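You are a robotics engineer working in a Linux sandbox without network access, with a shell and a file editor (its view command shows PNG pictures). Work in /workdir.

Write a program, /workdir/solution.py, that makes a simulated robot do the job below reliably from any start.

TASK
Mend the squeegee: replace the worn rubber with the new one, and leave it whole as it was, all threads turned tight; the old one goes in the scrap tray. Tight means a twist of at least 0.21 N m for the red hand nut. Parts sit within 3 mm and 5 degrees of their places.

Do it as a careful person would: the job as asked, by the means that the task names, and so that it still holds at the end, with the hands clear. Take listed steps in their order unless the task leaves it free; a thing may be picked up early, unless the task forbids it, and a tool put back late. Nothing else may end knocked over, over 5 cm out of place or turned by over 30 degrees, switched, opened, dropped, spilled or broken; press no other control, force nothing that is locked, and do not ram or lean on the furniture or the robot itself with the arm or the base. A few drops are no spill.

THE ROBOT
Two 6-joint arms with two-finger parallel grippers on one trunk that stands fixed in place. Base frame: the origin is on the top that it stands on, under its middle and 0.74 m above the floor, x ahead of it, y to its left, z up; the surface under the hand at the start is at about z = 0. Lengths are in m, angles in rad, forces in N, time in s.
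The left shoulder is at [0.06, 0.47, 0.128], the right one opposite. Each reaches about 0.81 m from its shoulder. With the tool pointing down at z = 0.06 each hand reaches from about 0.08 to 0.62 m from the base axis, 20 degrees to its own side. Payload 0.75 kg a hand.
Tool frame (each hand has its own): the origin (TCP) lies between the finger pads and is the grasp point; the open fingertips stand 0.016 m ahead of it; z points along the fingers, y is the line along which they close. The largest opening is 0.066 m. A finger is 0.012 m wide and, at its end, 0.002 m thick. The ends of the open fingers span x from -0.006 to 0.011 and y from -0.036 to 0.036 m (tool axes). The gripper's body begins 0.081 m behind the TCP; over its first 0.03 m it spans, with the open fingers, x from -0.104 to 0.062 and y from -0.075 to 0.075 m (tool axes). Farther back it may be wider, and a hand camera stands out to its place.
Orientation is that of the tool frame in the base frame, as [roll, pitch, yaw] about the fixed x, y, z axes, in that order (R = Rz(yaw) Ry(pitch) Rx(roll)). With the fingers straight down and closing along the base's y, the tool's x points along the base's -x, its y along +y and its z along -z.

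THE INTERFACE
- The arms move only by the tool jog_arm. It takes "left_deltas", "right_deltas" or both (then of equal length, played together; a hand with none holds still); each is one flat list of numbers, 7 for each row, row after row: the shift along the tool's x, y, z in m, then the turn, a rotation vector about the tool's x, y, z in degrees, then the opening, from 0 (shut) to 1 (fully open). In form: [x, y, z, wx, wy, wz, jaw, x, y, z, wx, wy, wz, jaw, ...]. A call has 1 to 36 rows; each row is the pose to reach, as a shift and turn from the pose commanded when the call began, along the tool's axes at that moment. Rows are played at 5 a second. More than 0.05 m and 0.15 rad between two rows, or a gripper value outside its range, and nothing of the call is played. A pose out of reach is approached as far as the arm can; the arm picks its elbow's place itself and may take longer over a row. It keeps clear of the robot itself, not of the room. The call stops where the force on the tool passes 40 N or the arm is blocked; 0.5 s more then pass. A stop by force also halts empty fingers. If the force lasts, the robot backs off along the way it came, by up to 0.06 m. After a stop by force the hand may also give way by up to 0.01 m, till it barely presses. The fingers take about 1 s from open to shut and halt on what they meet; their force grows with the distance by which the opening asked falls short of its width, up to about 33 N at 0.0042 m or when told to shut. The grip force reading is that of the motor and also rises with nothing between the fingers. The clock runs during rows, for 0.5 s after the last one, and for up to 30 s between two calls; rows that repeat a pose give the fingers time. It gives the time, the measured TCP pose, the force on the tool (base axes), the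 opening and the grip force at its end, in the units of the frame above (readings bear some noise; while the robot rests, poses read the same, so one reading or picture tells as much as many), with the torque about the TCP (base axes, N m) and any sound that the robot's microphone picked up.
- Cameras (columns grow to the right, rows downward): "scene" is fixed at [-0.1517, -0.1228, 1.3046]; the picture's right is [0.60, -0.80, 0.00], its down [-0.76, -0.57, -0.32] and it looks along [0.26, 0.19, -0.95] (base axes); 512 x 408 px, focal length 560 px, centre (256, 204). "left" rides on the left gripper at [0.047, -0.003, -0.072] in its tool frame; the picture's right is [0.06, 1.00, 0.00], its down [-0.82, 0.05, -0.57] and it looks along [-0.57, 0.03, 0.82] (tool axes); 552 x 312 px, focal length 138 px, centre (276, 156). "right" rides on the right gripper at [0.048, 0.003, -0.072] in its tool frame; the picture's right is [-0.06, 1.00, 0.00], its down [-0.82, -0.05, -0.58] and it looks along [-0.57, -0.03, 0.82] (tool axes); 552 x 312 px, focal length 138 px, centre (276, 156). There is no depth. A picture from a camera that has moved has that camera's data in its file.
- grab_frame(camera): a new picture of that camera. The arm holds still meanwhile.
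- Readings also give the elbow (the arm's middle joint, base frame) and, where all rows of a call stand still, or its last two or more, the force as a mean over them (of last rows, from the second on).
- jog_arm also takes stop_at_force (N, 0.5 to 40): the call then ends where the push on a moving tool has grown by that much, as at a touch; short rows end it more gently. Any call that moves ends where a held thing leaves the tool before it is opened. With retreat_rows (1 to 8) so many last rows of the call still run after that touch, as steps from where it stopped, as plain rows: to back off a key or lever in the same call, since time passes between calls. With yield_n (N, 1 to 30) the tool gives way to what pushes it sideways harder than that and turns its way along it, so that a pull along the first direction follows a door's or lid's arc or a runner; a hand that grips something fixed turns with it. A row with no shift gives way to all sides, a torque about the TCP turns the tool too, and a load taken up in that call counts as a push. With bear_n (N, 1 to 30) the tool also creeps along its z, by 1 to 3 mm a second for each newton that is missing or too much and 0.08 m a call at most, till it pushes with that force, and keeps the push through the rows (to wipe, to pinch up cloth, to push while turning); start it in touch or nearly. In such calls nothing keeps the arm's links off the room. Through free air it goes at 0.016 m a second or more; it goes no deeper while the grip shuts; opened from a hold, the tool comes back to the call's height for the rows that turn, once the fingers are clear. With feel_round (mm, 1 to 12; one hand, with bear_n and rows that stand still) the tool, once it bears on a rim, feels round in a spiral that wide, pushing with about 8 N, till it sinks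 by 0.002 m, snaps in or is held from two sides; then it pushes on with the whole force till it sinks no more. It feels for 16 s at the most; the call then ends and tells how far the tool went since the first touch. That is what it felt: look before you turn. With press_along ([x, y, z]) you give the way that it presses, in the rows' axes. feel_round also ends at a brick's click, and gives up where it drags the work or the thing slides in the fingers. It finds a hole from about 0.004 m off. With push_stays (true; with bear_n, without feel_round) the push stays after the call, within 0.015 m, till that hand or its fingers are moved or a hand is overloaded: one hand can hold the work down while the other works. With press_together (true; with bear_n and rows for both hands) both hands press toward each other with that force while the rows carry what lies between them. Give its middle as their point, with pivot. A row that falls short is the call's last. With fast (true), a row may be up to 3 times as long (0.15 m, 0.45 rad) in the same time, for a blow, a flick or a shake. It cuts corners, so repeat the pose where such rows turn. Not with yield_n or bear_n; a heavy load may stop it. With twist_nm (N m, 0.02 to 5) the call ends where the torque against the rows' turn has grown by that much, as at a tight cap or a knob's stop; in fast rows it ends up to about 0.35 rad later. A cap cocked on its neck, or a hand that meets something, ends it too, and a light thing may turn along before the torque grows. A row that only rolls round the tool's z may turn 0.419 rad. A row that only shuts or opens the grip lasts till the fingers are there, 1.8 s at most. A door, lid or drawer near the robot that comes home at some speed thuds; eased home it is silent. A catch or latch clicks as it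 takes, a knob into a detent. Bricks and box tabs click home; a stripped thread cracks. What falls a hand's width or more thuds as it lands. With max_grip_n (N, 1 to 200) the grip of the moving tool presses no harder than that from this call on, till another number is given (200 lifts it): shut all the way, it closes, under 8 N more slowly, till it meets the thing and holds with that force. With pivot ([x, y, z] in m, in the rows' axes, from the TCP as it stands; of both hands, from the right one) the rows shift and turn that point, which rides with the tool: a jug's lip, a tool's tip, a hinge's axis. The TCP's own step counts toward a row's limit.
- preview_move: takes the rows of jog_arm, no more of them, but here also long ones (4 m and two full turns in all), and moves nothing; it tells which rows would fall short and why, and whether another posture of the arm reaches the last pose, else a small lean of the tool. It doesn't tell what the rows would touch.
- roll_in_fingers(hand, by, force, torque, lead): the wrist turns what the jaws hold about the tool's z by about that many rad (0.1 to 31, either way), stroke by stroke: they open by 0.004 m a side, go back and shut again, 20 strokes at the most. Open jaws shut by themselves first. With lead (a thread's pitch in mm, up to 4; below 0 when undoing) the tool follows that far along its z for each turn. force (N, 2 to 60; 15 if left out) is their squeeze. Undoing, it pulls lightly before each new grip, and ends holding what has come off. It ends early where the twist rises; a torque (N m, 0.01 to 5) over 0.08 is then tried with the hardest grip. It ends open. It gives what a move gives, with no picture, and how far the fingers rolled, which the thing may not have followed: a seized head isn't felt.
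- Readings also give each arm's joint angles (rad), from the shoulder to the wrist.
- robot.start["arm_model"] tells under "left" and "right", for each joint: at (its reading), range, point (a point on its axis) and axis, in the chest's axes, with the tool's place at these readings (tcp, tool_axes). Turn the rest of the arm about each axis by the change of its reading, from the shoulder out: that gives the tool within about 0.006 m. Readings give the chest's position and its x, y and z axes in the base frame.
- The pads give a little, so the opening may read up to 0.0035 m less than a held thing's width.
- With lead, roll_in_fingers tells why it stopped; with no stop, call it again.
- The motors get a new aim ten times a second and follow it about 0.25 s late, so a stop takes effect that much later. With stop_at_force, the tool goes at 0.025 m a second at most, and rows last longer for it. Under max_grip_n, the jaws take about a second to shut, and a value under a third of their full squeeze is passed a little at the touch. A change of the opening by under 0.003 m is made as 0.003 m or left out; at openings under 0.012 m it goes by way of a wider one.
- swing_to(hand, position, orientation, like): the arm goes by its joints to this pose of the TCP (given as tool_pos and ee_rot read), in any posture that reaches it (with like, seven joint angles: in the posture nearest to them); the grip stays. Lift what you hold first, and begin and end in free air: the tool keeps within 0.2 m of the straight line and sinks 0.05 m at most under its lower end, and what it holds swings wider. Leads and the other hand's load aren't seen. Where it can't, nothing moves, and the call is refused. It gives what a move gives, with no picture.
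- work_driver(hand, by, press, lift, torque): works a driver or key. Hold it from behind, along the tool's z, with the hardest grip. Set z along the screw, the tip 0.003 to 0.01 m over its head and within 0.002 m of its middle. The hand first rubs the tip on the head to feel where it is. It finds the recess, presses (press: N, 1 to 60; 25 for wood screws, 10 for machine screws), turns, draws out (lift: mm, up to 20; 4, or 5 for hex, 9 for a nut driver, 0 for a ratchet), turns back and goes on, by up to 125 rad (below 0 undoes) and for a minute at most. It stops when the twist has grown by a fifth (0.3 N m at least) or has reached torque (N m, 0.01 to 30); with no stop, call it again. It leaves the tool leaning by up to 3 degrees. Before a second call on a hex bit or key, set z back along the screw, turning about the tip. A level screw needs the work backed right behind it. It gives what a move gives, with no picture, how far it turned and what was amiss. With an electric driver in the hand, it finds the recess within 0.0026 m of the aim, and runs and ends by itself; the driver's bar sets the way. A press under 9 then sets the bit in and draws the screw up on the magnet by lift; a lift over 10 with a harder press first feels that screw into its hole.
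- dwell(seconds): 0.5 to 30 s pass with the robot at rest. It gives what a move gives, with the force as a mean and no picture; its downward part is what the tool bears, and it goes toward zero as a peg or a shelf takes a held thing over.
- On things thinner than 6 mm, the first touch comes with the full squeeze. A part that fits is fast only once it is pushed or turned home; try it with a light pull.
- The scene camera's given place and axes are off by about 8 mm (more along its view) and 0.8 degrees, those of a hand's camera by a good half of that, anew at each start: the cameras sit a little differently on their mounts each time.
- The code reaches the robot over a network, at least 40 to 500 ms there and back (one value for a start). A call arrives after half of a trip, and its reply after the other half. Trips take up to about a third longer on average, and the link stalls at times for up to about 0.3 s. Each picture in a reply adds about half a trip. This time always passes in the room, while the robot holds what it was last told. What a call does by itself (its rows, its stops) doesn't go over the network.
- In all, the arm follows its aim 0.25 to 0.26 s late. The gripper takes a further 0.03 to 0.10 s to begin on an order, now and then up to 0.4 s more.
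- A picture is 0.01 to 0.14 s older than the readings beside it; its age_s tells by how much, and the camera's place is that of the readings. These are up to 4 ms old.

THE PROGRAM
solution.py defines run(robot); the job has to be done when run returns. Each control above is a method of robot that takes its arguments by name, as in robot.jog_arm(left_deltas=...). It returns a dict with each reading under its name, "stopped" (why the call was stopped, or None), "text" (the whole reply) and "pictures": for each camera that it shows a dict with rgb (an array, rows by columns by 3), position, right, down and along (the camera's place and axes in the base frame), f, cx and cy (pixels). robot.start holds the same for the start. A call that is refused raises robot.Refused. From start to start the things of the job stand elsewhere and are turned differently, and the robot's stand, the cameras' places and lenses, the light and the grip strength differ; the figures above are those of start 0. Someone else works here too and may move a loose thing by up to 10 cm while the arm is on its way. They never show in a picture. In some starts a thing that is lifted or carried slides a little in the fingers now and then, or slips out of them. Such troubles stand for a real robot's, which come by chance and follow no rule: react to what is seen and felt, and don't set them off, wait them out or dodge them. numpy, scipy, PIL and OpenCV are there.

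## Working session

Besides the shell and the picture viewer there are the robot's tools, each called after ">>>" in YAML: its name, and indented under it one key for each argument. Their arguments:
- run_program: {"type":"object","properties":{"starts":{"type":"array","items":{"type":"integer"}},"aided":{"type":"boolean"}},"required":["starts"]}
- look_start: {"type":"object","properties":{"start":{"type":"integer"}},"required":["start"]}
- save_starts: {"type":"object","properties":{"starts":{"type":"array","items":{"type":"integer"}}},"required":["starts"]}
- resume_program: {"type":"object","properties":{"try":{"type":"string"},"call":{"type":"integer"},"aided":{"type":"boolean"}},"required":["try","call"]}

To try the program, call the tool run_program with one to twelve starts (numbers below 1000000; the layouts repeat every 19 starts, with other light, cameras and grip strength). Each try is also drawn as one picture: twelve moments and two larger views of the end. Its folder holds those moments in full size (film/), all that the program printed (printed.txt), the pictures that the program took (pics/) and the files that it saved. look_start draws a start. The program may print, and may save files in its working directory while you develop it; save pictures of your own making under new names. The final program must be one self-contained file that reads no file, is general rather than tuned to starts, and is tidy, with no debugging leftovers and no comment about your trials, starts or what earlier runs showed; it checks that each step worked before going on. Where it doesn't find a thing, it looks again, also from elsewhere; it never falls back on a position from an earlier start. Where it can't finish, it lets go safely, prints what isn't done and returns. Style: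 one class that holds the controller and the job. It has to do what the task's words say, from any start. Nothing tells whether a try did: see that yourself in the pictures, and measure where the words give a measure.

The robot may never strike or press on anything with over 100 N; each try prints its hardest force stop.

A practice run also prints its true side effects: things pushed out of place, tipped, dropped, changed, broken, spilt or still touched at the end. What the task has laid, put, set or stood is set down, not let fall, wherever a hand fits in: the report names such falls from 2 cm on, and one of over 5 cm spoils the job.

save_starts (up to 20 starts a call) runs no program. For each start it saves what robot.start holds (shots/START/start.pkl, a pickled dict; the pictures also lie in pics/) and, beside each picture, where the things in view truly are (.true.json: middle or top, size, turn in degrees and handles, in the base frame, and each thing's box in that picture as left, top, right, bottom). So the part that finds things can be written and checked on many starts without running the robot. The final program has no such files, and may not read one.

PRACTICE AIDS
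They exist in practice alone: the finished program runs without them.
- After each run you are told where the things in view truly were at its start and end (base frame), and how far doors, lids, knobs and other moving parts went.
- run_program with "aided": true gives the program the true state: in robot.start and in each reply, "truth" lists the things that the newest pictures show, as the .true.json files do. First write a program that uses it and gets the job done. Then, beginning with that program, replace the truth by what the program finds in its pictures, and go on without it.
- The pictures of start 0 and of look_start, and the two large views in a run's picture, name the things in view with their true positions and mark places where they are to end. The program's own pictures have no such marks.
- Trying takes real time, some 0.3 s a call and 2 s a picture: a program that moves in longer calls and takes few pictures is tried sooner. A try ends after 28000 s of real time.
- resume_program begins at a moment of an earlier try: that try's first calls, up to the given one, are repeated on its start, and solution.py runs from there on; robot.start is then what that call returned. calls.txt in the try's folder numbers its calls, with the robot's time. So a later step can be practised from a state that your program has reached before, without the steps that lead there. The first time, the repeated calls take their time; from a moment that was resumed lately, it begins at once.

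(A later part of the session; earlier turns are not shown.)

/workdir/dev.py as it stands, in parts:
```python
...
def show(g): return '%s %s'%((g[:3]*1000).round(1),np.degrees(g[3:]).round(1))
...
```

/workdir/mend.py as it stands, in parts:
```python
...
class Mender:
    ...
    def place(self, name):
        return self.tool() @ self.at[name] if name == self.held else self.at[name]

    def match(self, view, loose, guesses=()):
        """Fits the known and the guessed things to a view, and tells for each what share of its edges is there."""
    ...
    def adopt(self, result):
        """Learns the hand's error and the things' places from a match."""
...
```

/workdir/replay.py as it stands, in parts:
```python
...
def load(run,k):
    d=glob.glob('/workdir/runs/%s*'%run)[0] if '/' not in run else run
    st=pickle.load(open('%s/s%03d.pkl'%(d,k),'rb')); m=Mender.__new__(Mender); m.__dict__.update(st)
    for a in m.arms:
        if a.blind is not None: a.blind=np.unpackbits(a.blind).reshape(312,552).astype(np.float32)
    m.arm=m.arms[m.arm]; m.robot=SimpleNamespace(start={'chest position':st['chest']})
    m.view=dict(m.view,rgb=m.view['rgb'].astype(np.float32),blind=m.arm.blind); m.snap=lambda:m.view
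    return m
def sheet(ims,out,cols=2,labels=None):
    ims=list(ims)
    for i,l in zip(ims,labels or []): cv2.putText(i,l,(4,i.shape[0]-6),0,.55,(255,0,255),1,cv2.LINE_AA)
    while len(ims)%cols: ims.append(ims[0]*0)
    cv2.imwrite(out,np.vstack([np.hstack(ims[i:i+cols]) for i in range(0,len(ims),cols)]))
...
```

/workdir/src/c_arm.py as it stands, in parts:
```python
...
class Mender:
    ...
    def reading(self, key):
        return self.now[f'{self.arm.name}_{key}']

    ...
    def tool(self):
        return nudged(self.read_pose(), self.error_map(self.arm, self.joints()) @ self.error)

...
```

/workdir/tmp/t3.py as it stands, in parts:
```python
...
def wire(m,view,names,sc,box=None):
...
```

>>> run_program:
  starts: [1,2,3,4]
  aided: true

```text
start 1: the program crashed; ended at 536 s after 300 calls; force stops 0; side effects: none; picture: runs/020_start1/film.png
truly, at the start (base frame, m): new rubber middle [0.157, -0.292, 0.005], turned -34.0 degrees; clamp bar middle [0.23, -0.05, 0.035], turned -90.0 degrees; red hand nut middle [0.23, 0.005, 0.049], turned -90.0 degrees; red hand nut middle [0.23, -0.105, 0.049], turned -90.0 degrees; worn rubber middle [0.218, -0.05, 0.025], turned -90.0 degrees; scrap tray top [0.243, 0.225, 0.004], turned -84.0 degrees; squeegee handle middle [0.26, -0.05, 0.032], turned -90.0 degrees; leaflet middle [0.508, -0.135, 0.133], turned -100.0 degrees; scrap tray middle [0.243, 0.225, 0.015], turned -84.0 degrees; blue ink tub middle [0.68, -0.51, 0.04], turned -78.0 degrees
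truly, at the end (base frame, m): new rubber middle [0.157, -0.292, 0.005], turned -34.0 degrees; clamp bar middle [0.141, -0.075, 0.006], turned -91.0 degrees; red hand nut middle [0.125, 0.104, 0.008], turned -49.0 degrees; red hand nut middle [0.296, -0.257, 0.008], turned -58.0 degrees; worn rubber middle [0.303, 0.438, 0.021], turned -90.0 degrees; scrap tray top [0.244, 0.225, 0.004], turned -84.0 degrees; scrap tray middle [0.244, 0.225, 0.015], turned -84.0 degrees; leaflet middle [0.508, -0.135, 0.133], turned -100.0 degrees; squeegee handle middle [0.259, -0.05, 0.032], turned -90.0 degrees
TROUBLE scrap worn rubber: a pose is out of reach
Traceback (most recent call last):
  File "/workdir/dev.py", line 65, in run
    try: Dev(robot).mend()
         ~~~~~~~~~~~~~~~^^
  File "/workdir/mend.py", line 1102, in mend
    while steps and self.persist(*steps[0]):
                    ~~~~~~~~~~~~^^^^^^^^^^^
  File "/workdir/dev.py", line 62, in persist
    return super().persist(wrapped,*names)
           ~~~~~~~~~~~~~~~^^^^^^^^^^^^^^^^
  File "/workdir/mend.py", line 1090, in persist
    step(*names)
    ~~~~^^^^^^^^
  File "/workdir/dev.py", line 57, in wrapped
    try: step(*n)
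         ~~~~^^^^
  File "/workdir/mend.py", line 1055, in scrap
    self.bring(name, 'tray', seat, BOUNDS['tray'][1, 2] - TRAY_FLOOR)
    ~~~~~~~~~~^^^^^^^^^^^^^^^^^^^^^^^^^^^^^^^^^^^^^^^^^^^^^^^^^^^^^^^
  File "/workdir/mend.py", line 947, in bring
    if not self.pick(name, self.at[base] @ seat):
                           ~~~~~~~^^^^^^
KeyError: 'tray'

start 2: the program ran to its end; ended at 735 s after 430 calls; force stops 0; side effects: none; picture: runs/020_start2/film.png
truly, at the start (base frame, m): new rubber middle [0.106, -0.129, 0.005], turned -21.0 degrees; clamp bar middle [0.28, 0.1, 0.035], turned -90.0 degrees; red hand nut middle [0.28, 0.155, 0.049], turned -90.0 degrees; red hand nut middle [0.28, 0.045, 0.049], turned -90.0 degrees; worn rubber middle [0.268, 0.1, 0.025], turned -90.0 degrees; scrap tray top [0.299, 0.376, 0.004], turned -89.0 degrees; scrap tray middle [0.299, 0.376, 0.015], turned -89.0 degrees; yellow ink tub middle [0.7, -0.49, 0.04], turned -110.0 degrees; squeegee handle middle [0.31, 0.1, 0.032], turned -90.0 degrees; blue ink tub middle [0.73, -0.36, 0.04], turned -78.0 degrees
truly, at the end (base frame, m): new rubber middle [0.269, 0.102, 0.025], turned -91.0 degrees; clamp bar middle [0.181, 0.099, 0.006], turned -90.0 degrees; red hand nut middle [0.162, 0.278, 0.008], turned -51.0 degrees; red hand nut middle [0.161, -0.061, 0.008], turned -115.0 degrees; worn rubber middle [0.302, 0.355, 0.009], turned -88.0 degrees; scrap tray top [0.3, 0.376, 0.004], turned -88.0 degrees; scrap tray middle [0.3, 0.376, 0.015], turned -88.0 degrees; squeegee handle middle [0.31, 0.101, 0.032], turned -90.0 degrees
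TROUBLE scrap worn rubber: the worn rubber cannot be made out in the fingers
TROUBLE put on clamp bar: row 1 steps farther than a row can; nothing moved
TROUBLE put on clamp bar: row 1 steps farther than a row can; nothing moved
TROUBLE put on clamp bar: row 1 steps farther than a row can; nothing moved
TROUBLE put on clamp bar: row 1 steps farther than a row can; nothing moved
TROUBLE put on clamp bar: row 1 steps farther than a row can; nothing moved
TROUBLE put on clamp bar: row 1 steps farther than a row can; nothing moved
Not done: put on clamp bar, put on left nut, put on right nut.

start 3: the program ran to its end; ended at 380 s after 249 calls; force stops 0; side effects: none; picture: runs/020_start3/film.png
truly, at the start (base frame, m): new rubber middle [0.13, -0.181, 0.005], turned 111.0 degrees; clamp bar middle [0.23, -0.05, 0.035], turned -90.0 degrees; red hand nut middle [0.23, 0.005, 0.049], turned -90.0 degrees; red hand nut middle [0.23, -0.105, 0.049], turned -90.0 degrees; worn rubber middle [0.218, -0.05, 0.025], turned -90.0 degrees; scrap tray top [0.212, 0.279, 0.004], turned -104.0 degrees; squeegee handle middle [0.26, -0.05, 0.032], turned -90.0 degrees; leaflet middle [0.532, -0.008, 0.133], turned -87.0 degrees; scrap tray middle [0.212, 0.279, 0.015], turned -104.0 degrees
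truly, at the end (base frame, m): new rubber middle [0.13, -0.181, 0.005], turned 111.0 degrees; clamp bar middle [0.267, -0.338, 0.006], turned -89.0 degrees; red hand nut middle [0.121, 0.096, 0.008], turned -107.0 degrees; red hand nut middle [0.143, -0.02, 0.008], turned -110.0 degrees; worn rubber middle [0.218, -0.049, 0.025], turned -90.0 degrees; scrap tray middle [0.212, 0.279, 0.015], turned -104.0 degrees; squeegee handle middle [0.259, -0.049, 0.032], turned -90.0 degrees
TROUBLE scrap worn rubber: row 1 steps farther than a row can; nothing moved
TROUBLE scrap worn rubber: row 1 steps farther than a row can; nothing moved
TROUBLE scrap worn rubber: row 1 steps farther than a row can; nothing moved
TROUBLE scrap worn rubber: row 1 steps farther than a row can; nothing moved
TROUBLE scrap worn rubber: row 1 steps farther than a row can; nothing moved
TROUBLE scrap worn rubber: row 1 steps farther than a row can; nothing moved
Not done: scrap worn rubber, put on new rubber, put on clamp bar, put on left nut, put on right nut.

start 4: the program ran to its end; ended at 636 s after 434 calls; force stops 0; side effects: none; picture: runs/020_start4/film.png
truly, at the start (base frame, m): new rubber middle [0.144, -0.197, 0.005], turned 130.0 degrees; clamp bar middle [0.28, 0.0, 0.035], turned -90.0 degrees; red hand nut middle [0.28, 0.055, 0.049], turned -90.0 degrees; red hand nut middle [0.28, -0.055, 0.049], turned -90.0 degrees; worn rubber middle [0.268, 0.0, 0.025], turned -90.0 degrees; scrap tray top [0.313, 0.307, 0.004], turned -65.0 degrees; squeegee handle middle [0.31, 0.0, 0.032], turned -90.0 degrees; scrap tray middle [0.313, 0.307, 0.015], turned -65.0 degrees; leaflet middle [0.613, 0.049, 0.133], turned -99.0 degrees
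truly, at the end (base frame, m): new rubber middle [0.268, 0.002, 0.025], turned -90.0 degrees; clamp bar middle [0.164, 0.021, 0.006], turned -90.0 degrees; red hand nut middle [0.226, 0.196, 0.008], turned -119.0 degrees; red hand nut middle [0.283, -0.2, 0.008], turned -115.0 degrees; worn rubber middle [0.311, 0.306, 0.009], turned -65.0 degrees; scrap tray top [0.311, 0.307, 0.004], turned -65.0 degrees; scrap tray middle [0.311, 0.307, 0.015], turned -65.0 degrees; squeegee handle middle [0.31, 0.001, 0.032], turned -90.0 degrees
TROUBLE put on clamp bar: row 1 steps farther than a row can; nothing moved
TROUBLE put on clamp bar: row 1 steps farther than a row can; nothing moved
TROUBLE put on clamp bar: row 1 steps farther than a row can; nothing moved
TROUBLE put on clamp bar: row 1 steps farther than a row can; nothing moved
TROUBLE put on clamp bar: row 1 steps farther than a row can; nothing moved
TROUBLE put on clamp bar: row 1 steps farther than a row can; nothing moved
Not done: put on clamp bar, put on left nut, put on right nut.
```

```bash
cd /workdir; for s in 1 2 3 4; do echo == $s; grep -B6 -m1 "FAIL" runs/020_start$s/dev.txt | cut -c1-200; done; echo; grep -B4 "FAIL" runs/020_start2/dev.txt | sed -n 6,16p | cut -c1-200;  sed -n '/STEP scrap/,/FAIL/p' runs/020_start1/dev.txt | cut -c1-200 | head -50
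```

```text
== 1
  #276 v067.1 l identify [-0.3  0.3  0.3] [0.  0.1 0. ] wornr 0.79/0.78 clamr 0.86/0.75 leftt 0.89/0.89 new r 0.56/0.00 trayy 0.78/0.00
  #276 v067.2 l identify [-0.2  0.2  0.3] [ 0.   0.1 -0. ] crade 0.20/0.00 wornr 0.79/0.78 clamr 0.86/0.75 leftt 0.89/0.89 new r 0.56/0.00 trayy 0.00/0.00
  #276 v067.3 l identify [-0.2  0.2  0.3] [0.  0.1 0. ] crade 0.20/0.00 wornr 0.79/0.77 clamr 0.86/0.75 leftt 0.89/0.89 new r 0.56/0.00 trayy 0.25/0.20
  #278 v068.1 l identify [0.3 0.  0. ] [-0.  -0.   0.1] crade 0.33/0.00 wornr 0.78/0.78 clamr 0.33/0.00 right 0.33/0.00 new r 0.85/0.60 trayy 0.17/0.12
  #278 v068.2 l identify [ 1.7  0.1 -0.2] [-0.1 -0.2 -0.1] crade 0.33/0.00 wornr 0.77/0.76 clamr 0.33/0.00 right 0.33/0.00 new r 0.85/0.60 trayy 0.32/0.08
  #278 v068.3 l identify [0.4 0.  0. ] [-0.  -0.   0.1] crade 0.33/0.00 wornr 0.78/0.76 clamr 0.33/0.00 right 0.33/0.00 new r 0.85/0.60 trayy 0.00/0.00
  #278 t=503 FAIL ['scrap', 'bring', 'put', 'find', 'find', 'lookout', 'travel', 'step', 'posture', 'aim', 'inverse']
== 2
  #286 v065.2 l identify [ 0.5 -0.1  0.2] [-0.  -0.1 -0.1] crade 0.95/0.94 hande 0.94/0.93 wornr 0.79/0.76 clamr 0.96/0.95 right 0.64/0.60 new r 0.79/0.71 trayy 0.45/0.35
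  AT tray [298.8 357.   15. ] 2.0 ('true', [0.299, 0.376, 0.015], -89.0, 0)
  #293 v066.1 l check_grasp [0.  0.3 0.2] [ 0.1  0.  -0. ] crade 0.95/0.93 hande 0.94/0.92 wornr 0.83/0.44 new r 0.75/0.67 trayy 0.64/0.19
  #293 v066.2 l check_grasp [0.  0.3 0.2] [ 0.1  0.  -0. ] crade 0.95/0.93 hande 0.94/0.92 wornr 0.83/0.44 new r 0.75/0.67 trayy 0.64/0.19
  #293 v066.3 l check_grasp [0.  0.3 0.2] [ 0.1  0.  -0. ] crade 0.95/0.93 hande 0.94/0.92 wornr 0.83/0.44 new r 0.75/0.67 trayy 0.64/0.19
  #293 v066.4 l check_grasp [0.  0.3 0.2] [ 0.1  0.  -0. ] crade 0.95/0.93 hande 0.94/0.92 wornr 0.83/0.44 new r 0.75/0.67 trayy 0.64/0.19
  #293 t=522 FAIL ['scrap', 'bring', 'put', 'check_grasp']
== 3
  #233 v053.1 r check_grasp [-0.3 -0.1 -1.1] [-0.3 -0.  -0. ] crade 0.86/0.80 hande 0.87/0.82 wornr 0.71/0.62 clamr 0.93/0.92 trayy 0.86/0.83
  #235 v054.1 r check_grasp [-0.3  0.1 -0.9] [-0.2  0.   0.1] crade 0.93/0.86 hande 0.86/0.83 wornr 0.80/0.67 clamr 0.97/0.93 trayy 0.00/0.00
  #239 sink left 0.0 [1.4 1.3 0. ] [ 0.1 -0.4  0.1] [0.6, 1.3, 15.4]
  AT clamp bar [ 261.5 -338.7    6. ] 0.0 ('true', [0.265, -0.339, 0.011], -89.0, 0)
#241 t=374 STEP scrap worn rubber
  plan worn rubber ('left', np.float64(-90.0), np.float64(-0.0))
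  #243 t=378 FAIL ['scrap', 'bring', 'pick', 'travel', 'step', 'send', 'jog_arm', 'call', '_answer']
== 4
  #421 v078.1 r put_on [0.1 0.  0.1] [0.1 0.1 0. ] crade 0.93/0.90 hande 0.94/0.86 clamr 0.95/0.82 leftt 0.88/0.87 trayy 0.80/0.78 new r 0.97/0.89
  AT new rubber [265.4   2.6  24.1] 1.0 ('true', [0.268, 0.002, 0.025], -90.0, 0)
#421 t=617 STEP put_on clamp bar
  #425 v079.1 l identify [-0.6 -0.7  0.6] [-0.1  0.1  0. ] crade 0.95/0.93 hande 0.86/0.83 right 0.77/0.71 new r 0.89/0.88 clamr 0.97/0.92
  AT clamp bar [160.1  22.7   6. ] -0.0 ('true', [0.164, 0.021, 0.006], -90.0, 0)
  plan clamp bar ('right', np.float64(90.0), np.float64(-0.0))
  #427 t=632 FAIL ['put_on', 'bring', 'pick', 'travel', 'step', 'send', 'jog_arm', 'call', '_answer']

--
  #417 sink left -2.4 [ 1.1  0.7 -2.4] [ 0.3 -0.1 -0.2] [6.7, 16.3, -1.4]
  #420 v082.1 r put_on [ 0.  -0.5  0.2] [-0.  -0.1  0. ] crade 0.95/0.92 hande 0.91/0.75 clamr 0.85/0.64 right 0.85/0.78 new r 0.97/0.87
  AT new rubber [268.5 101.8  23.6] -0.0 ('true', [0.269, 0.102, 0.025], -91.0, 0)
#420 t=720 STEP put_on clamp bar
  #424 t=731 FAIL ['put_on', 'bring', 'pick', 'find', 'find', 'lookout', 'travel', 'step', 'send', 'jog_arm', 'call', '_answer']
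TROUBLE put on clamp bar: row 1 steps farther than a row can; nothing moved
#424 t=731 STEP put_on clamp bar
  #425 t=731 FAIL ['put_on', 'bring', 'pick', 'find', 'find', 'lookout', 'travel', 'step', 'send', 'jog_arm', 'call', '_answer']
TROUBLE put on clamp bar: row 1 steps farther than a row can; nothing moved
#425 t=731 STEP put_on clamp bar
#231 t=423 STEP scrap worn rubber
  plan worn rubber ('left', np.float64(-90.0), np.float64(-0.0))
  #235 v056.1 l still_there [0.1 0.1 0.6] [-0.2  0.3 -0. ] crade 0.95/0.92 hande 0.97/0.95 wornr 0.93/0.87 clamr 0.96/0.85 right 0.79/0.69 new r 0.94/0.82
  #238 v057.1 l still_there [ 0.2 -0.1  0.1] [-0.  0.  0.] crade 0.94/0.91 hande 0.94/0.88 wornr 0.91/0.91 clamr 0.96/0.83 right 0.81/0.75 new r 0.94/0.83
  #242 sink left -1.3 [-0.5  0.9 -1.3] [ 0.3  0.1 -0.2] [2.2, -4.8, 3.8]
  #243 v058.1 l pick [ 0.1 -0.2 -0. ] [-0.   0.1 -0. ] crade 0.78/0.60 hande 0.94/0.90 wornr 0.90/0.89 clamr 0.95/0.87 right 0.82/0.73 new r 0.94/0.80
  #252 v059.1 l pick [-0.1 -0.1 -0.1] [-0.1  0.1 -0.1] crade 0.76/0.50 hande 0.91/0.86 wornr 0.55/0.47 clamr 0.93/0.85 right 0.82/0.73 new r 0.92/0.80
  #254 v060.1 l take [ 0.2 -0.1  0.3] [-0. -0.  0.] crade 0.62/0.52 hande 0.90/0.80 wornr 0.60/0.51 clamr 0.93/0.83 right 0.82/0.73 new r 0.92/0.80
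  #258 v061.1 l take [ 0.2 -0.4  0.9] [-0.2 -0.   0. ] crade 0.92/0.82 hande 0.96/0.92 wornr 0.60/0.55 clamr 0.96/0.80 right 0.78/0.75 new r 0.92/0.80
  #262 v062.1 l take [0.1 0.  0.5] [-0.1  0.1 -0. ] crade 0.93/0.80 hande 0.96/0.80 wornr 0.68/0.65 clamr 0.96/0.80 right 0.85/0.83 new r 0.91/0.80
  #266 v063.1 l check_grasp [ 0.2  0.  -0.3] [0.  0.  0.1] crade 0.89/0.82 hande 0.93/0.91 wornr 0.78/0.75 right 0.80/0.71 new r 0.81/0.67 trayy 0.86/0.17
  #266 v063.2 l check_grasp [ 0.2  0.  -0.3] [0.  0.  0.1] crade 0.89/0.82 hande 0.93/0.91 wornr 0.78/0.75 right 0.80/0.71 new r 0.81/0.67 trayy 0.86/0.17
  #268 v064.1 l identify [ 0.2 -0.1  0.2] [-0.1 -0.   0.1] crade 0.43/0.00 hande 0.43/0.00 wornr 0.74/0.70 clamr 0.75/0.71 leftt 0.90/0.89 trayy 0.81/0.00
  #268 v064.2 l identify [ 0.3 -0.   0.3] [-0.   0.   0.1] crade 0.71/0.60 hande 0.43/0.00 wornr 0.74/0.70 clamr 0.75/0.71 leftt 0.90/0.89 trayy 0.00/0.00
  #268 v064.3 l identify [ 0.2 -0.   0.3] [-0.   0.   0.1] crade 0.71/0.60 hande 0.43/0.00 wornr 0.74/0.70 clamr 0.75/0.71 leftt 0.90/0.89 trayy 0.16/0.04
  #270 v065.1 l identify [0.1 0.  0.1] [-0. -0.  0.] crade 0.43/0.00 wornr 0.78/0.75 clamr 0.86/0.86 leftt 0.89/0.89 trayy 0.45/0.00
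  #270 v065.2 l identify [0.1 0.1 0.1] [ 0. -0.  0.] crade 0.75/0.67 wornr 0.78/0.75 clamr 0.86/0.86 leftt 0.89/0.89 trayy 0.00/0.00
  #270 v065.3 l identify [0.1 0.1 0.1] [ 0. -0.  0.] crade 0.76/0.71 wornr 0.78/0.76 clamr 0.86/0.86 leftt 0.89/0.89 trayy 0.18/0.17
  #274 v066.1 l identify [-0.5  0.2  0. ] [-0.   0.1 -0.1] wornr 0.78/0.77 leftt 0.80/0.75 new r 0.69/0.00 trayy 0.74/0.00
  #274 v066.2 l identify [-0.2  0.2  0. ] [-0.   0.  -0.1] wornr 0.77/0.76 leftt 0.80/0.75 new r 0.60/0.00 trayy 0.44/0.40
  #276 v067.1 l identify [-0.3  0.3  0.3] [0.  0.1 0. ] wornr 0.79/0.78 clamr 0.86/0.75 leftt 0.89/0.89 new r 0.56/0.00 trayy 0.78/0.00
  #276 v067.2 l identify [-0.2  0.2  0.3] [ 0.   0.1 -0. ] crade 0.20/0.00 wornr 0.79/0.78 clamr 0.86/0.75 leftt 0.89/0.89 new r 0.56/0.00 trayy 0.00/0.00
  #276 v067.3 l identify [-0.2  0.2  0.3] [0.  0.1 0. ] crade 0.20/0.00 wornr 0.79/0.77 clamr 0.86/0.75 leftt 0.89/0.89 new r 0.56/0.00 trayy 0.25/0.20
  #278 v068.1 l identify [0.3 0.  0. ] [-0.  -0.   0.1] crade 0.33/0.00 wornr 0.78/0.78 clamr 0.33/0.00 right 0.33/0.00 new r 0.85/0.60 trayy 0.17/0.12
  #278 v068.2 l identify [ 1.7  0.1 -0.2] [-0.1 -0.2 -0.1] crade 0.33/0.00 wornr 0.77/0.76 clamr 0.33/0.00 right 0.33/0.00 new r 0.85/0.60 trayy 0.32/0.08
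  #278 v068.3 l identify [0.4 0.  0. ] [-0.  -0.   0.1] crade 0.33/0.00 wornr 0.78/0.76 clamr 0.33/0.00 right 0.33/0.00 new r 0.85/0.60 trayy 0.00/0.00
  #278 t=503 FAIL ['scrap', 'bring', 'put', 'find', 'find', 'lookout', 'travel', 'step', 'posture', 'aim', 'inverse']
#300 t=535 STEP scrap worn rubber
  #300 t=535 FAIL ['scrap', 'bring']
```

```bash
cd /workdir && sed -n '/STEP scrap/,/FAIL/p' runs/020_start2/dev.txt | cut -c1-200 | sed -n 8,40p; python3 replay.py 1.3 2 020_start1:63 020_start1:64 020_start2:64 020_start2:66 020_start3:53 020_start1:12
```

```text
  #270 v061.1 l take [-0.1 -0.   0.1] [-0. -0.  0.] crade 0.92/0.83 hande 0.93/0.90 wornr 0.59/0.53 clamr 0.96/0.86 new r 0.78/0.75
  #274 v062.1 l take [ 0.  -0.1  0. ] [-0.  0.  0.] crade 0.92/0.80 hande 0.95/0.86 wornr 0.59/0.53 clamr 0.95/0.85 new r 0.78/0.75
  #278 v063.1 l take [-0.2 -0.2  0.1] [-0.1  0.  -0. ] crade 0.93/0.78 hande 0.96/0.78 wornr 0.69/0.61 clamr 0.96/0.82 new r 0.78/0.75
  #282 v064.1 l check_grasp [0.4 0.2 0.4] [ 0.1 -0.   0. ] crade 0.92/0.85 hande 0.95/0.95 wornr 0.84/0.82 clamr 0.20/0.00 new r 0.78/0.60 trayy 0.82/0.00
  #286 v065.1 l identify [ 0.4 -0.2  0.1] [-0.  -0.1 -0. ] crade 0.91/0.75 hande 0.94/0.93 wornr 0.81/0.78 clamr 0.96/0.95 right 0.64/0.60 new r 0.79/0.71 trayy 0.66/0.50
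  #286 v065.2 l identify [ 0.5 -0.1  0.2] [-0.  -0.1 -0.1] crade 0.95/0.94 hande 0.94/0.93 wornr 0.79/0.76 clamr 0.96/0.95 right 0.64/0.60 new r 0.79/0.71 trayy 0.45/0.35
  AT tray [298.8 357.   15. ] 2.0 ('true', [0.299, 0.376, 0.015], -89.0, 0)
  #293 v066.1 l check_grasp [0.  0.3 0.2] [ 0.1  0.  -0. ] crade 0.95/0.93 hande 0.94/0.92 wornr 0.83/0.44 new r 0.75/0.67 trayy 0.64/0.19
  #293 v066.2 l check_grasp [0.  0.3 0.2] [ 0.1  0.  -0. ] crade 0.95/0.93 hande 0.94/0.92 wornr 0.83/0.44 new r 0.75/0.67 trayy 0.64/0.19
  #293 v066.3 l check_grasp [0.  0.3 0.2] [ 0.1  0.  -0. ] crade 0.95/0.93 hande 0.94/0.92 wornr 0.83/0.44 new r 0.75/0.67 trayy 0.64/0.19
  #293 v066.4 l check_grasp [0.  0.3 0.2] [ 0.1  0.  -0. ] crade 0.95/0.93 hande 0.94/0.92 wornr 0.83/0.44 new r 0.75/0.67 trayy 0.64/0.19
  #293 t=522 FAIL ['scrap', 'bring', 'put', 'check_grasp']
#323 t=566 STEP scrap worn rubber
  #326 v067.1 l identify [-0.7  0.3 -0.2] [-0.   0.1 -0.1] crade 0.94/0.90 hande 0.86/0.81 clamr 0.94/0.91 leftt 0.92/0.91 right 0.83/0.80 new r 0.90/0.71 trayy 0.58/0.23 wornr 0.97/0.91
  AT worn rubber [ 69.  217.7   3.8] 1.0 ('true', [0.07, 0.217, 0.005], -90.0, 0)
  plan worn rubber ('left', np.float64(-90.0), np.float64(-0.0))
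  #329 v068.1 l still_there [-0.   0.1 -0.9] [ 0.1  0.  -0. ] crade 0.94/0.92 hande 0.90/0.89 clamr 0.93/0.91 leftt 0.94/0.93 right 0.82/0.78 new r 0.81/0.50 trayy 0.55/0.47 wornr 0.98/0.93
  #332 v069.1 l still_there [ 0.1  0.2 -0.8] [0. 0. 0.] crade 0.89/0.89 hande 0.69/0.50 clamr 0.88/0.87 leftt 0.95/0.91 right 0.79/0.78 new r 0.77/0.47 trayy 0.46/0.35 wornr 0.96/0.91
  #337 sink left -0.3 [-0.5 -0.3 -0.3] [-0.  -0.  -0.1] [1.5, -2.3, 4.5]
  #338 v070.1 l pick [ 0.2  0.1 -0.2] [-0. -0.  0.] crade 0.85/0.85 clamr 0.83/0.71 leftt 0.96/0.92 right 0.88/0.82 new r 0.74/0.47 trayy 0.27/0.25 wornr 0.94/0.94
  #340 v071.1 l pick [ 0.2 -0.  -0.1] [ 0.  0. -0.] crade 0.88/0.85 hande 0.33/0.33 leftt 0.95/0.89 right 0.87/0.82 new r 0.74/0.47 trayy 0.38/0.38 wornr 0.65/0.57
  #344 v072.1 l check_grasp [-0.   0.   0.8] [ 0.1 -0.  -0. ] crade 0.93/0.83 hande 0.90/0.85 leftt 0.56/0.50 new r 0.73/0.60 trayy 0.80/0.00 wornr 0.79/0.77
  #344 v072.2 l check_grasp [0.  0.  0.8] [ 0.1 -0.  -0. ] crade 0.93/0.83 hande 0.90/0.85 leftt 0.56/0.50 new r 0.73/0.60 trayy 0.80/0.00 wornr 0.78/0.75
  #348 v073.1 l identify [ 0.4 -0.4  0.1] [-0.1 -0.1 -0. ] crade 0.91/0.75 hande 0.93/0.90 clamr 0.95/0.95 right 0.56/0.33 new r 0.69/0.60 wornr 0.80/0.76 trayy 0.66/0.52
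  AT tray [298.7 357.5  15. ] 2.0 ('true', [0.299, 0.376, 0.015], -89.0, 0)
  #355 v074.1 l check_grasp [-0.1  0.3  0.6] [ 0.1  0.  -0. ] crade 0.94/0.92 hande 0.94/0.92 new r 0.78/0.67 wornr 0.75/0.72 trayy 0.72/0.08
  #355 v074.2 l check_grasp [-0.1  0.3  0.6] [ 0.1  0.  -0. ] crade 0.94/0.92 hande 0.92/0.89 new r 0.78/0.67 wornr 0.75/0.72 trayy 0.72/0.08
  #361 sink left 0.1 [0.1 0.4 0.1] [ 0.2 -0.   0.5] [3.2, -0.2, 3.7]
  #366 sink left -0.1 [-0.2 -0.5 -0.1] [-0.  -0.2  0.2] [2.3, 0.2, 2.8]
  #370 sink left -1.3 [ 2.  -0.4 -1.3] [-0.3 -0.3  0.4] [3.4, -0.1, 12.4]
  AT worn rubber [300.8 356.8   8.5] 2.0 ('true', [0.299, 0.355, 0.043], -88.0, 1)
#372 t=644 STEP put_on new rubber
  #375 v075.1 r identify [-0.4 -0.  -0.7] [-0.2  0.2  0.1] crade 0.90/0.71 hande 0.88/0.88 clamr 0.89/0.84 leftt 0.75/0.71 right 0.89/0.89 trayy 0.43/0.24 new r 0.98/0.96
020_start1:63 266 {'cradle': (0.89, 0.82), 'handle': (0.93, 0.92), 'worn rubber': (0.78, 0.75), 'right nut': (0.8, 0.71), 'new rubber': (0.81, 0.67), 'tray': (0.86, 0.2)}
020_start1:64 268 {'cradle': (0.71, 0.6), 'handle': (0.43, 0.0), 'worn rubber': (0.8, 0.78), 'clamp bar': (0.75, 0.71), 'left nut': (0.9, 0.89)}
020_start2:64 282 {'cradle': (0.93, 0.87), 'handle': (0.92, 0.89), 'worn rubber': (0.82, 0.8), 'clamp bar': (0.2, 0.0), 'new rubber': (0.78, 0.6), 'tray': (0.8, 0.0)}
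020_start2:66 293 {'cradle': (0.94, 0.93), 'handle': (0.94, 0.92), 'worn rubber': (0.83, 0.44), 'new rubber': (0.75, 0.67), 'tray': (0.64, 0.19)}
020_start3:53 233 {'cradle': (0.86, 0.8), 'handle': (0.87, 0.82), 'worn rubber': (0.71, 0.62), 'clamp bar': (0.93, 0.92), 'tray': (0.86, 0.83)}
020_start1:12 40 {'cradle': (0.93, 0.85), 'handle': (0.91, 0.89), 'worn rubber': (0.93, 0.71), 'clamp bar': (0.92, 0.0), 'left nut': (0.93, 0.92), 'right nut': (0.56, 0.33), 'tray': (0.29, 0.0)}
```

View /workdir/tmp/v.png

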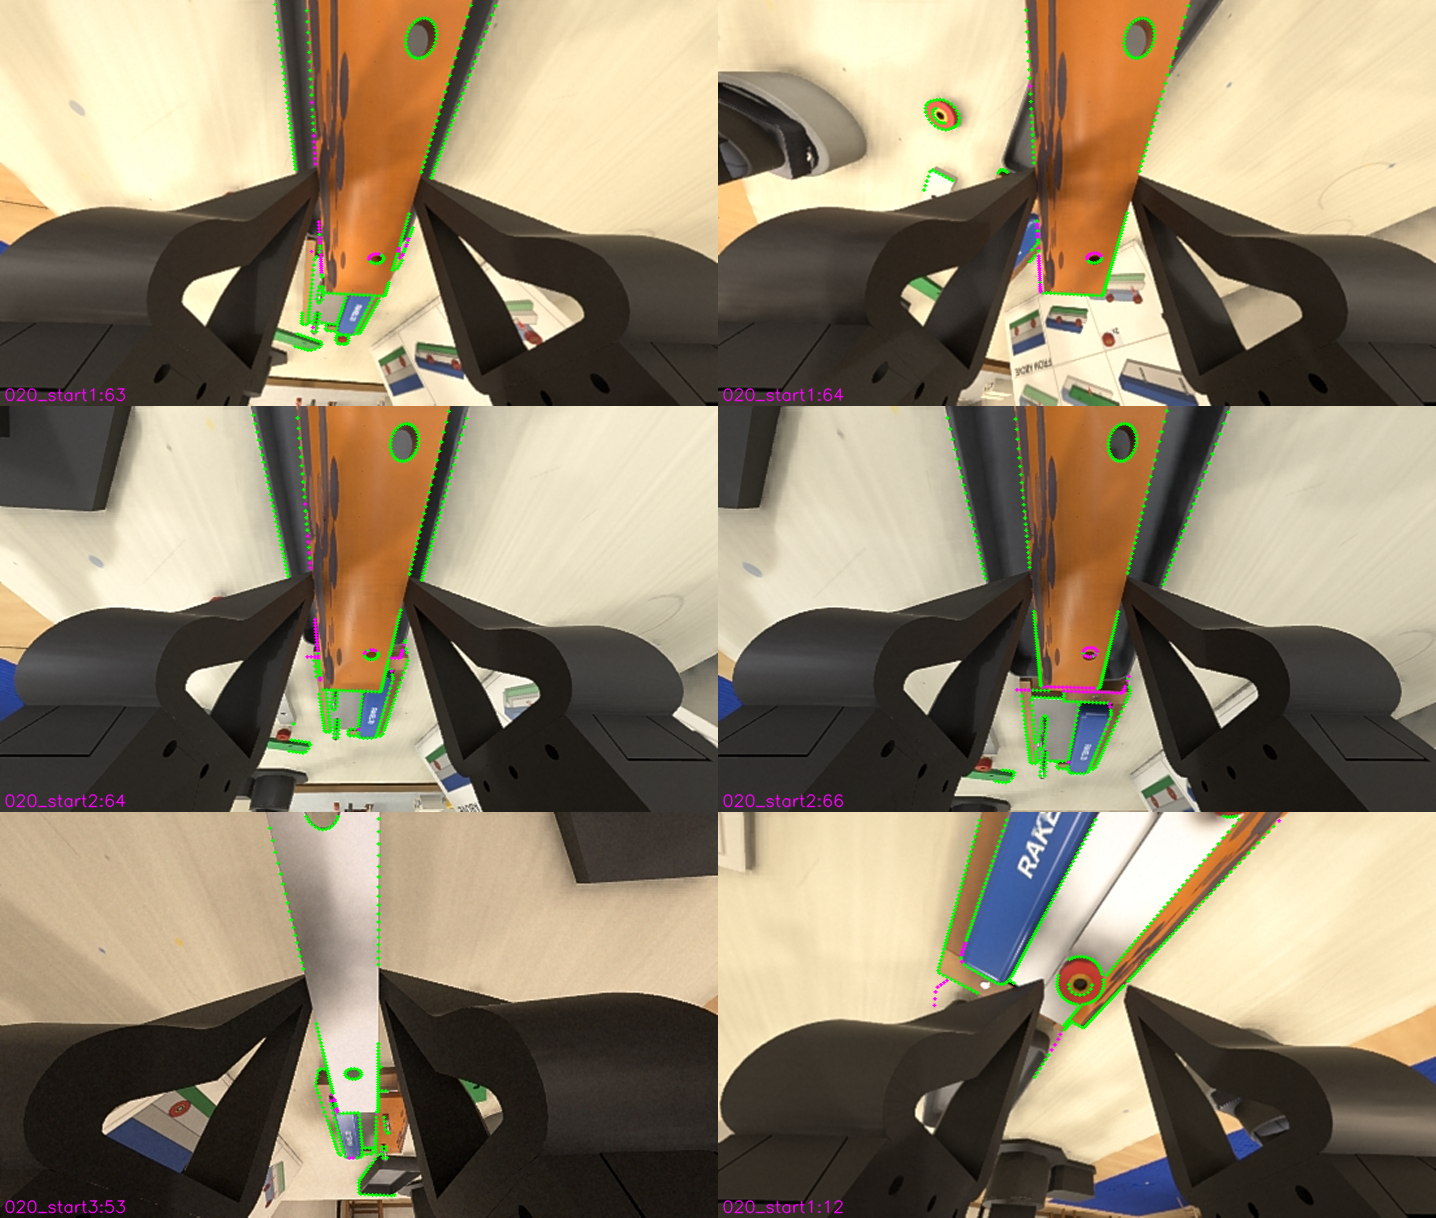

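```bash
cd /workdir && grep -n "pick" runs/019_start0/dev.txt | sed -n 3,6p | cut -c1-200; cat > tmp/t5.py <<'EOF'
import sys; sys.path.insert(0,'/workdir/tmp')
from t3 import *
ims=[]
for a in sys.argv[1:]:
    run,k,n=a.split(':'); m=load(run,int(k)); n=[x for x in SHAPES if x.startswith(n)][0]
    r=m.match(m.view,{m.held:SLIDE} if m.held else {}); old=dict(m.at); m.adopt(r)
    if not m.held: m.at=old
    v=dict(m.view,T=m.tool()@m.arm.mount); print(a,m.reading('width'),m.reading('grasp_force'),show(gap(inv(m.tool())@m.place(n),np.eye(4))))
    ims.append(wire(m,v,[n],4)[:1000,780:1430].copy())
sheet(ims,'/workdir/tmp/v.png',3,sys.argv[1:])
EOF
python3 tmp/t5.py 017:69:new 017:70:new 017:71:new
```

```text
117:  #275 v059.1 l pick [-0.3 -0.1 -0.2] [-0.   0.1 -0.1] crade 0.92/0.88 hande 0.95/0.90 wornr 0.93/0.92 clamr 0.96/0.86 right 0.77/0.70 new r 0.92/0.87
118:  #278 v060.1 l pick [0.  0.1 0.1] [0.  0.1 0. ] crade 0.92/0.86 hande 0.92/0.87 wornr 0.62/0.56 clamr 0.96/0.86 new r 0.89/0.00
142:  #333 v070.1 r pick [ 0.3 -0.3 -0.2] [-0.1 -0.3 -0. ] crade 0.96/0.88 hande 0.75/0.60 new r 0.95/0.87
143:  #342 v071.1 r pick [ 0.   0.2 -0.1] [-0.1 -0.1  0. ] crade 0.96/0.87 hande 0.56/0.33 new r 0.60/0.52Traceback (most recent call last):
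  File "/workdir/tmp/t5.py", line 6, in <module>
    r=m.match(m.view,{m.held:SLIDE} if m.held else {}); old=dict(m.at); m.adopt(r)
  File "/workdir/mend.py", line 650, in match
    tool, H = self.tool(), self.error_map(self.arm, self.joints())
              ~~~~~~~~~^^
  File "/workdir/mend.py", line 446, in tool
    return nudged(self.read_pose(), self.error_map(self.arm, self.joints()) @ self.error)
                                                             ~~~~~~~~~~~^^
  File "/workdir/mend.py", line 430, in joints
    return self.inverse(self.arm, self.read_pose(), self.arm.sense * np.array(self.reading('joint angles'))[JOINTS])
                                                    ^^^^^^^^^^^^^^
AttributeError: 'types.SimpleNamespace' object has no attribute 'sense'
```

View /workdir/tmp/v.png

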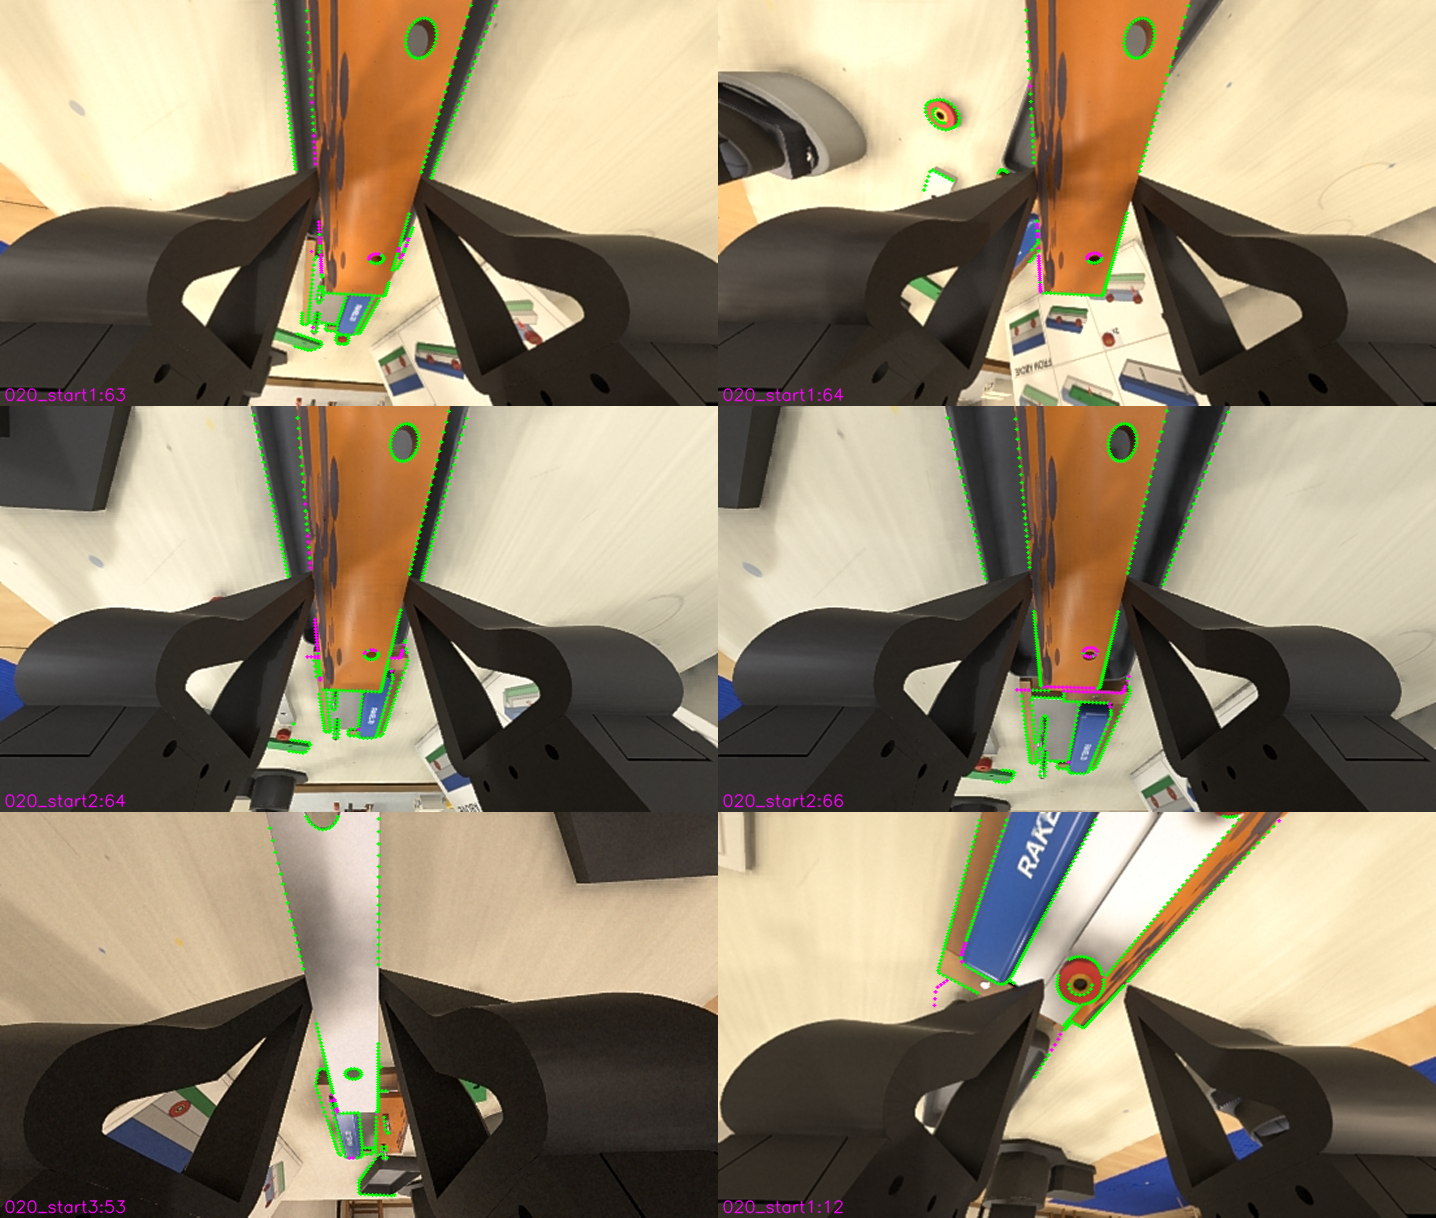

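```bash
cd /workdir && sed -n '/STEP put_on new/,/AT new rubber.*24/p' runs/020_start4/dev.txt | cut -c1-200
```

```text
#336 t=505 STEP put_on new rubber
  #340 v067.1 r identify [ 0.  -0.2 -0.1] [-0.1  0.   0.1] crade 0.95/0.88 hande 0.92/0.90 clamr 0.94/0.90 leftt 0.76/0.75 right 0.85/0.81 trayy 0.84/0.76 new r 0.98/0.96
  AT new rubber [ 141.9 -196.8    4.5] -140.0 ('true', [0.144, -0.197, 0.005], 130.0, 0)
  plan new rubber ('right', np.float64(90.0), np.float64(-0.0))
  #344 v068.1 r still_there [-0.2  0.2 -0.1] [ 0.1 -0.2  0. ] crade 0.95/0.77 hande 0.94/0.93 new r 0.98/0.93
  #348 v069.1 r still_there [-0.3  0.3 -0.2] [ 0. -0.  0.] crade 0.91/0.60 hande 0.43/0.33 new r 0.98/0.94
  #352 sink left -1.0 [ 0.  -0.2 -1. ] [-0.2  0.   0.1] [1.5, 0.7, 4.7]
  #353 v070.1 r pick [ 0.   0.  -0.1] [ 0.1  0.  -0. ] crade 0.71/0.00 new r 0.98/0.94
  #355 v071.1 r pick [-0.1 -0.1 -0.1] [ 0.  0. -0.] crade 0.75/0.00 new r 0.61/0.52
  #361 v072.1 r check_grasp [-0.3 -0.   0.6] [0.1 0.  0. ] crade 0.89/0.57 hande 0.91/0.71 clamr 0.96/0.80 leftt 0.71/0.67 trayy 0.82/0.67 new r 0.78/0.76
  #361 v072.2 r check_grasp [-0.3 -0.   0.6] [0.1 0.  0. ] crade 0.89/0.57 hande 0.91/0.71 clamr 0.96/0.80 leftt 0.71/0.67 trayy 0.82/0.67 new r 0.77/0.75
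  #366 v073.1 r check_grasp [ 0.1 -0.1 -0.2] [-0.  0. -0.] crade 0.91/0.75 hande 0.95/0.75 clamr 0.96/0.80 leftt 0.85/0.82 trayy 0.75/0.62 new r 0.71/0.68
  #366 v073.2 r check_grasp [ 0.1 -0.1 -0.2] [-0.  0. -0.] crade 0.91/0.75 hande 0.95/0.75 clamr 0.96/0.80 leftt 0.85/0.82 trayy 0.75/0.62 new r 0.71/0.68
  #366 v073.3 r check_grasp [ 0.1 -0.1 -0.2] [-0.  0. -0.] crade 0.91/0.75 hande 0.95/0.75 clamr 0.96/0.80 leftt 0.85/0.82 trayy 0.75/0.62 new r 0.73/0.69
  #377 sink left 3.1 [-0.3 -0.   3.1] [ 0.2  0.3 -0. ] [-0.8, 0.6, 6.4]
  #379 v074.1 r check_grasp [-0.  -0.2 -0.2] [0.  0.1 0. ] crade 0.91/0.78 hande 0.95/0.75 clamr 0.95/0.80 leftt 0.83/0.80 trayy 0.84/0.83 new r 0.72/0.69
  #379 v074.2 r check_grasp [-0.  -0.2 -0.2] [0.  0.1 0. ] crade 0.91/0.78 hande 0.94/0.75 clamr 0.95/0.80 leftt 0.83/0.80 trayy 0.84/0.83 new r 0.70/0.67
  #379 v074.3 r check_grasp [-0.  -0.2 -0.2] [0.  0.1 0. ] crade 0.91/0.78 hande 0.94/0.75 clamr 0.95/0.80 leftt 0.84/0.80 trayy 0.83/0.83 new r 0.73/0.70
  #387 v075.1 r check_grasp [0.2 0.  0.1] [0. 0. 0.] crade 0.89/0.67 hande 0.95/0.78 clamr 0.95/0.80 leftt 0.62/0.60 trayy 0.89/0.86 new r 0.79/0.23
  #387 v075.2 r check_grasp [0.2 0.  0.1] [0. 0. 0.] crade 0.89/0.67 hande 0.95/0.78 clamr 0.95/0.80 leftt 0.62/0.60 trayy 0.89/0.86 new r 0.80/0.30
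  #387 v075.3 r check_grasp [0.2 0.  0.1] [0. 0. 0.] crade 0.89/0.67 hande 0.95/0.78 clamr 0.95/0.80 leftt 0.62/0.60 trayy 0.89/0.86 new r 0.79/0.23
  #387 v075.4 r check_grasp [0.2 0.  0.1] [0. 0. 0.] crade 0.89/0.62 hande 0.95/0.78 clamr 0.95/0.80 leftt 0.79/0.75 trayy 0.88/0.86 new r 0.71/0.68
  #392 sink left 1.9 [0.3 0.6 1.9] [ 0.1 -0.  -0.1] [0.8, 0.8, 8.3]
  #393 sink left 25.9 [ 0.4  0.3 25.9] [ 0.3 -0.1 -0.1] [3.9, 5.0, 11.9]
  #395 v076.1 r check_grasp [ 0.3 -0.1  0. ] [-0.   0.   0.1] crade 0.91/0.75 hande 0.95/0.67 clamr 0.95/0.80 leftt 0.57/0.50 trayy 0.87/0.86 new r 0.74/0.72
  #395 v076.2 r check_grasp [ 0.3 -0.1  0. ] [-0.   0.   0.1] crade 0.91/0.75 hande 0.95/0.67 clamr 0.95/0.80 leftt 0.62/0.57 trayy 0.87/0.86 new r 0.74/0.72
  #398 v077.1 r check_grasp [-0.1 -0.  -0.1] [ 0.1  0.  -0. ] crade 0.91/0.78 hande 0.95/0.75 clamr 0.95/0.80 leftt 0.85/0.82 trayy 0.89/0.86 new r 0.71/0.69
  #398 v077.2 r check_grasp [-0.1 -0.  -0.1] [ 0.1  0.  -0. ] crade 0.91/0.78 hande 0.95/0.75 clamr 0.95/0.80 leftt 0.85/0.82 trayy 0.89/0.86 new r 0.73/0.71
  #408 sink left -0.1 [-0.1  0.  -0.1] [-0.2  0.3 -0.2] [-1.8, -3.8, 1.2]
  #413 sink left 0.1 [ 0.4 -0.5  0.1] [ 0.   0.2 -0.1] [0.6, 1.4, 3.1]
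  #418 sink left -2.0 [ 0.2  0.3 -2. ] [ 0.  -0.1  0.1] [-3.0, -4.7, 6.4]
  #421 v078.1 r put_on [0.1 0.  0.1] [0.1 0.1 0. ] crade 0.93/0.90 hande 0.94/0.86 clamr 0.95/0.82 leftt 0.88/0.87 trayy 0.80/0.78 new r 0.97/0.89
  AT new rubber [265.4   2.6  24.1] 1.0 ('true', [0.268, 0.002, 0.025], -90.0, 0)
```

```bash
cd /workdir && python3 tmp/t5.py 020_start4:70:new 020_start4:71:new 020_start4:73:new
```

```text
020_start4:70:new 0.066 0.1 [  4.1 -12.   13.3] [ 127.3 -127.1    0.1]
020_start4:71:new 0.0472 33.3 [  4.2 -11.4  12.8] [-127.2  127.3    0.4]
020_start4:73:new 0.0472 33.1 [  4.5 -12.4  15.1] [-127.1  125.7   -1.2]
```

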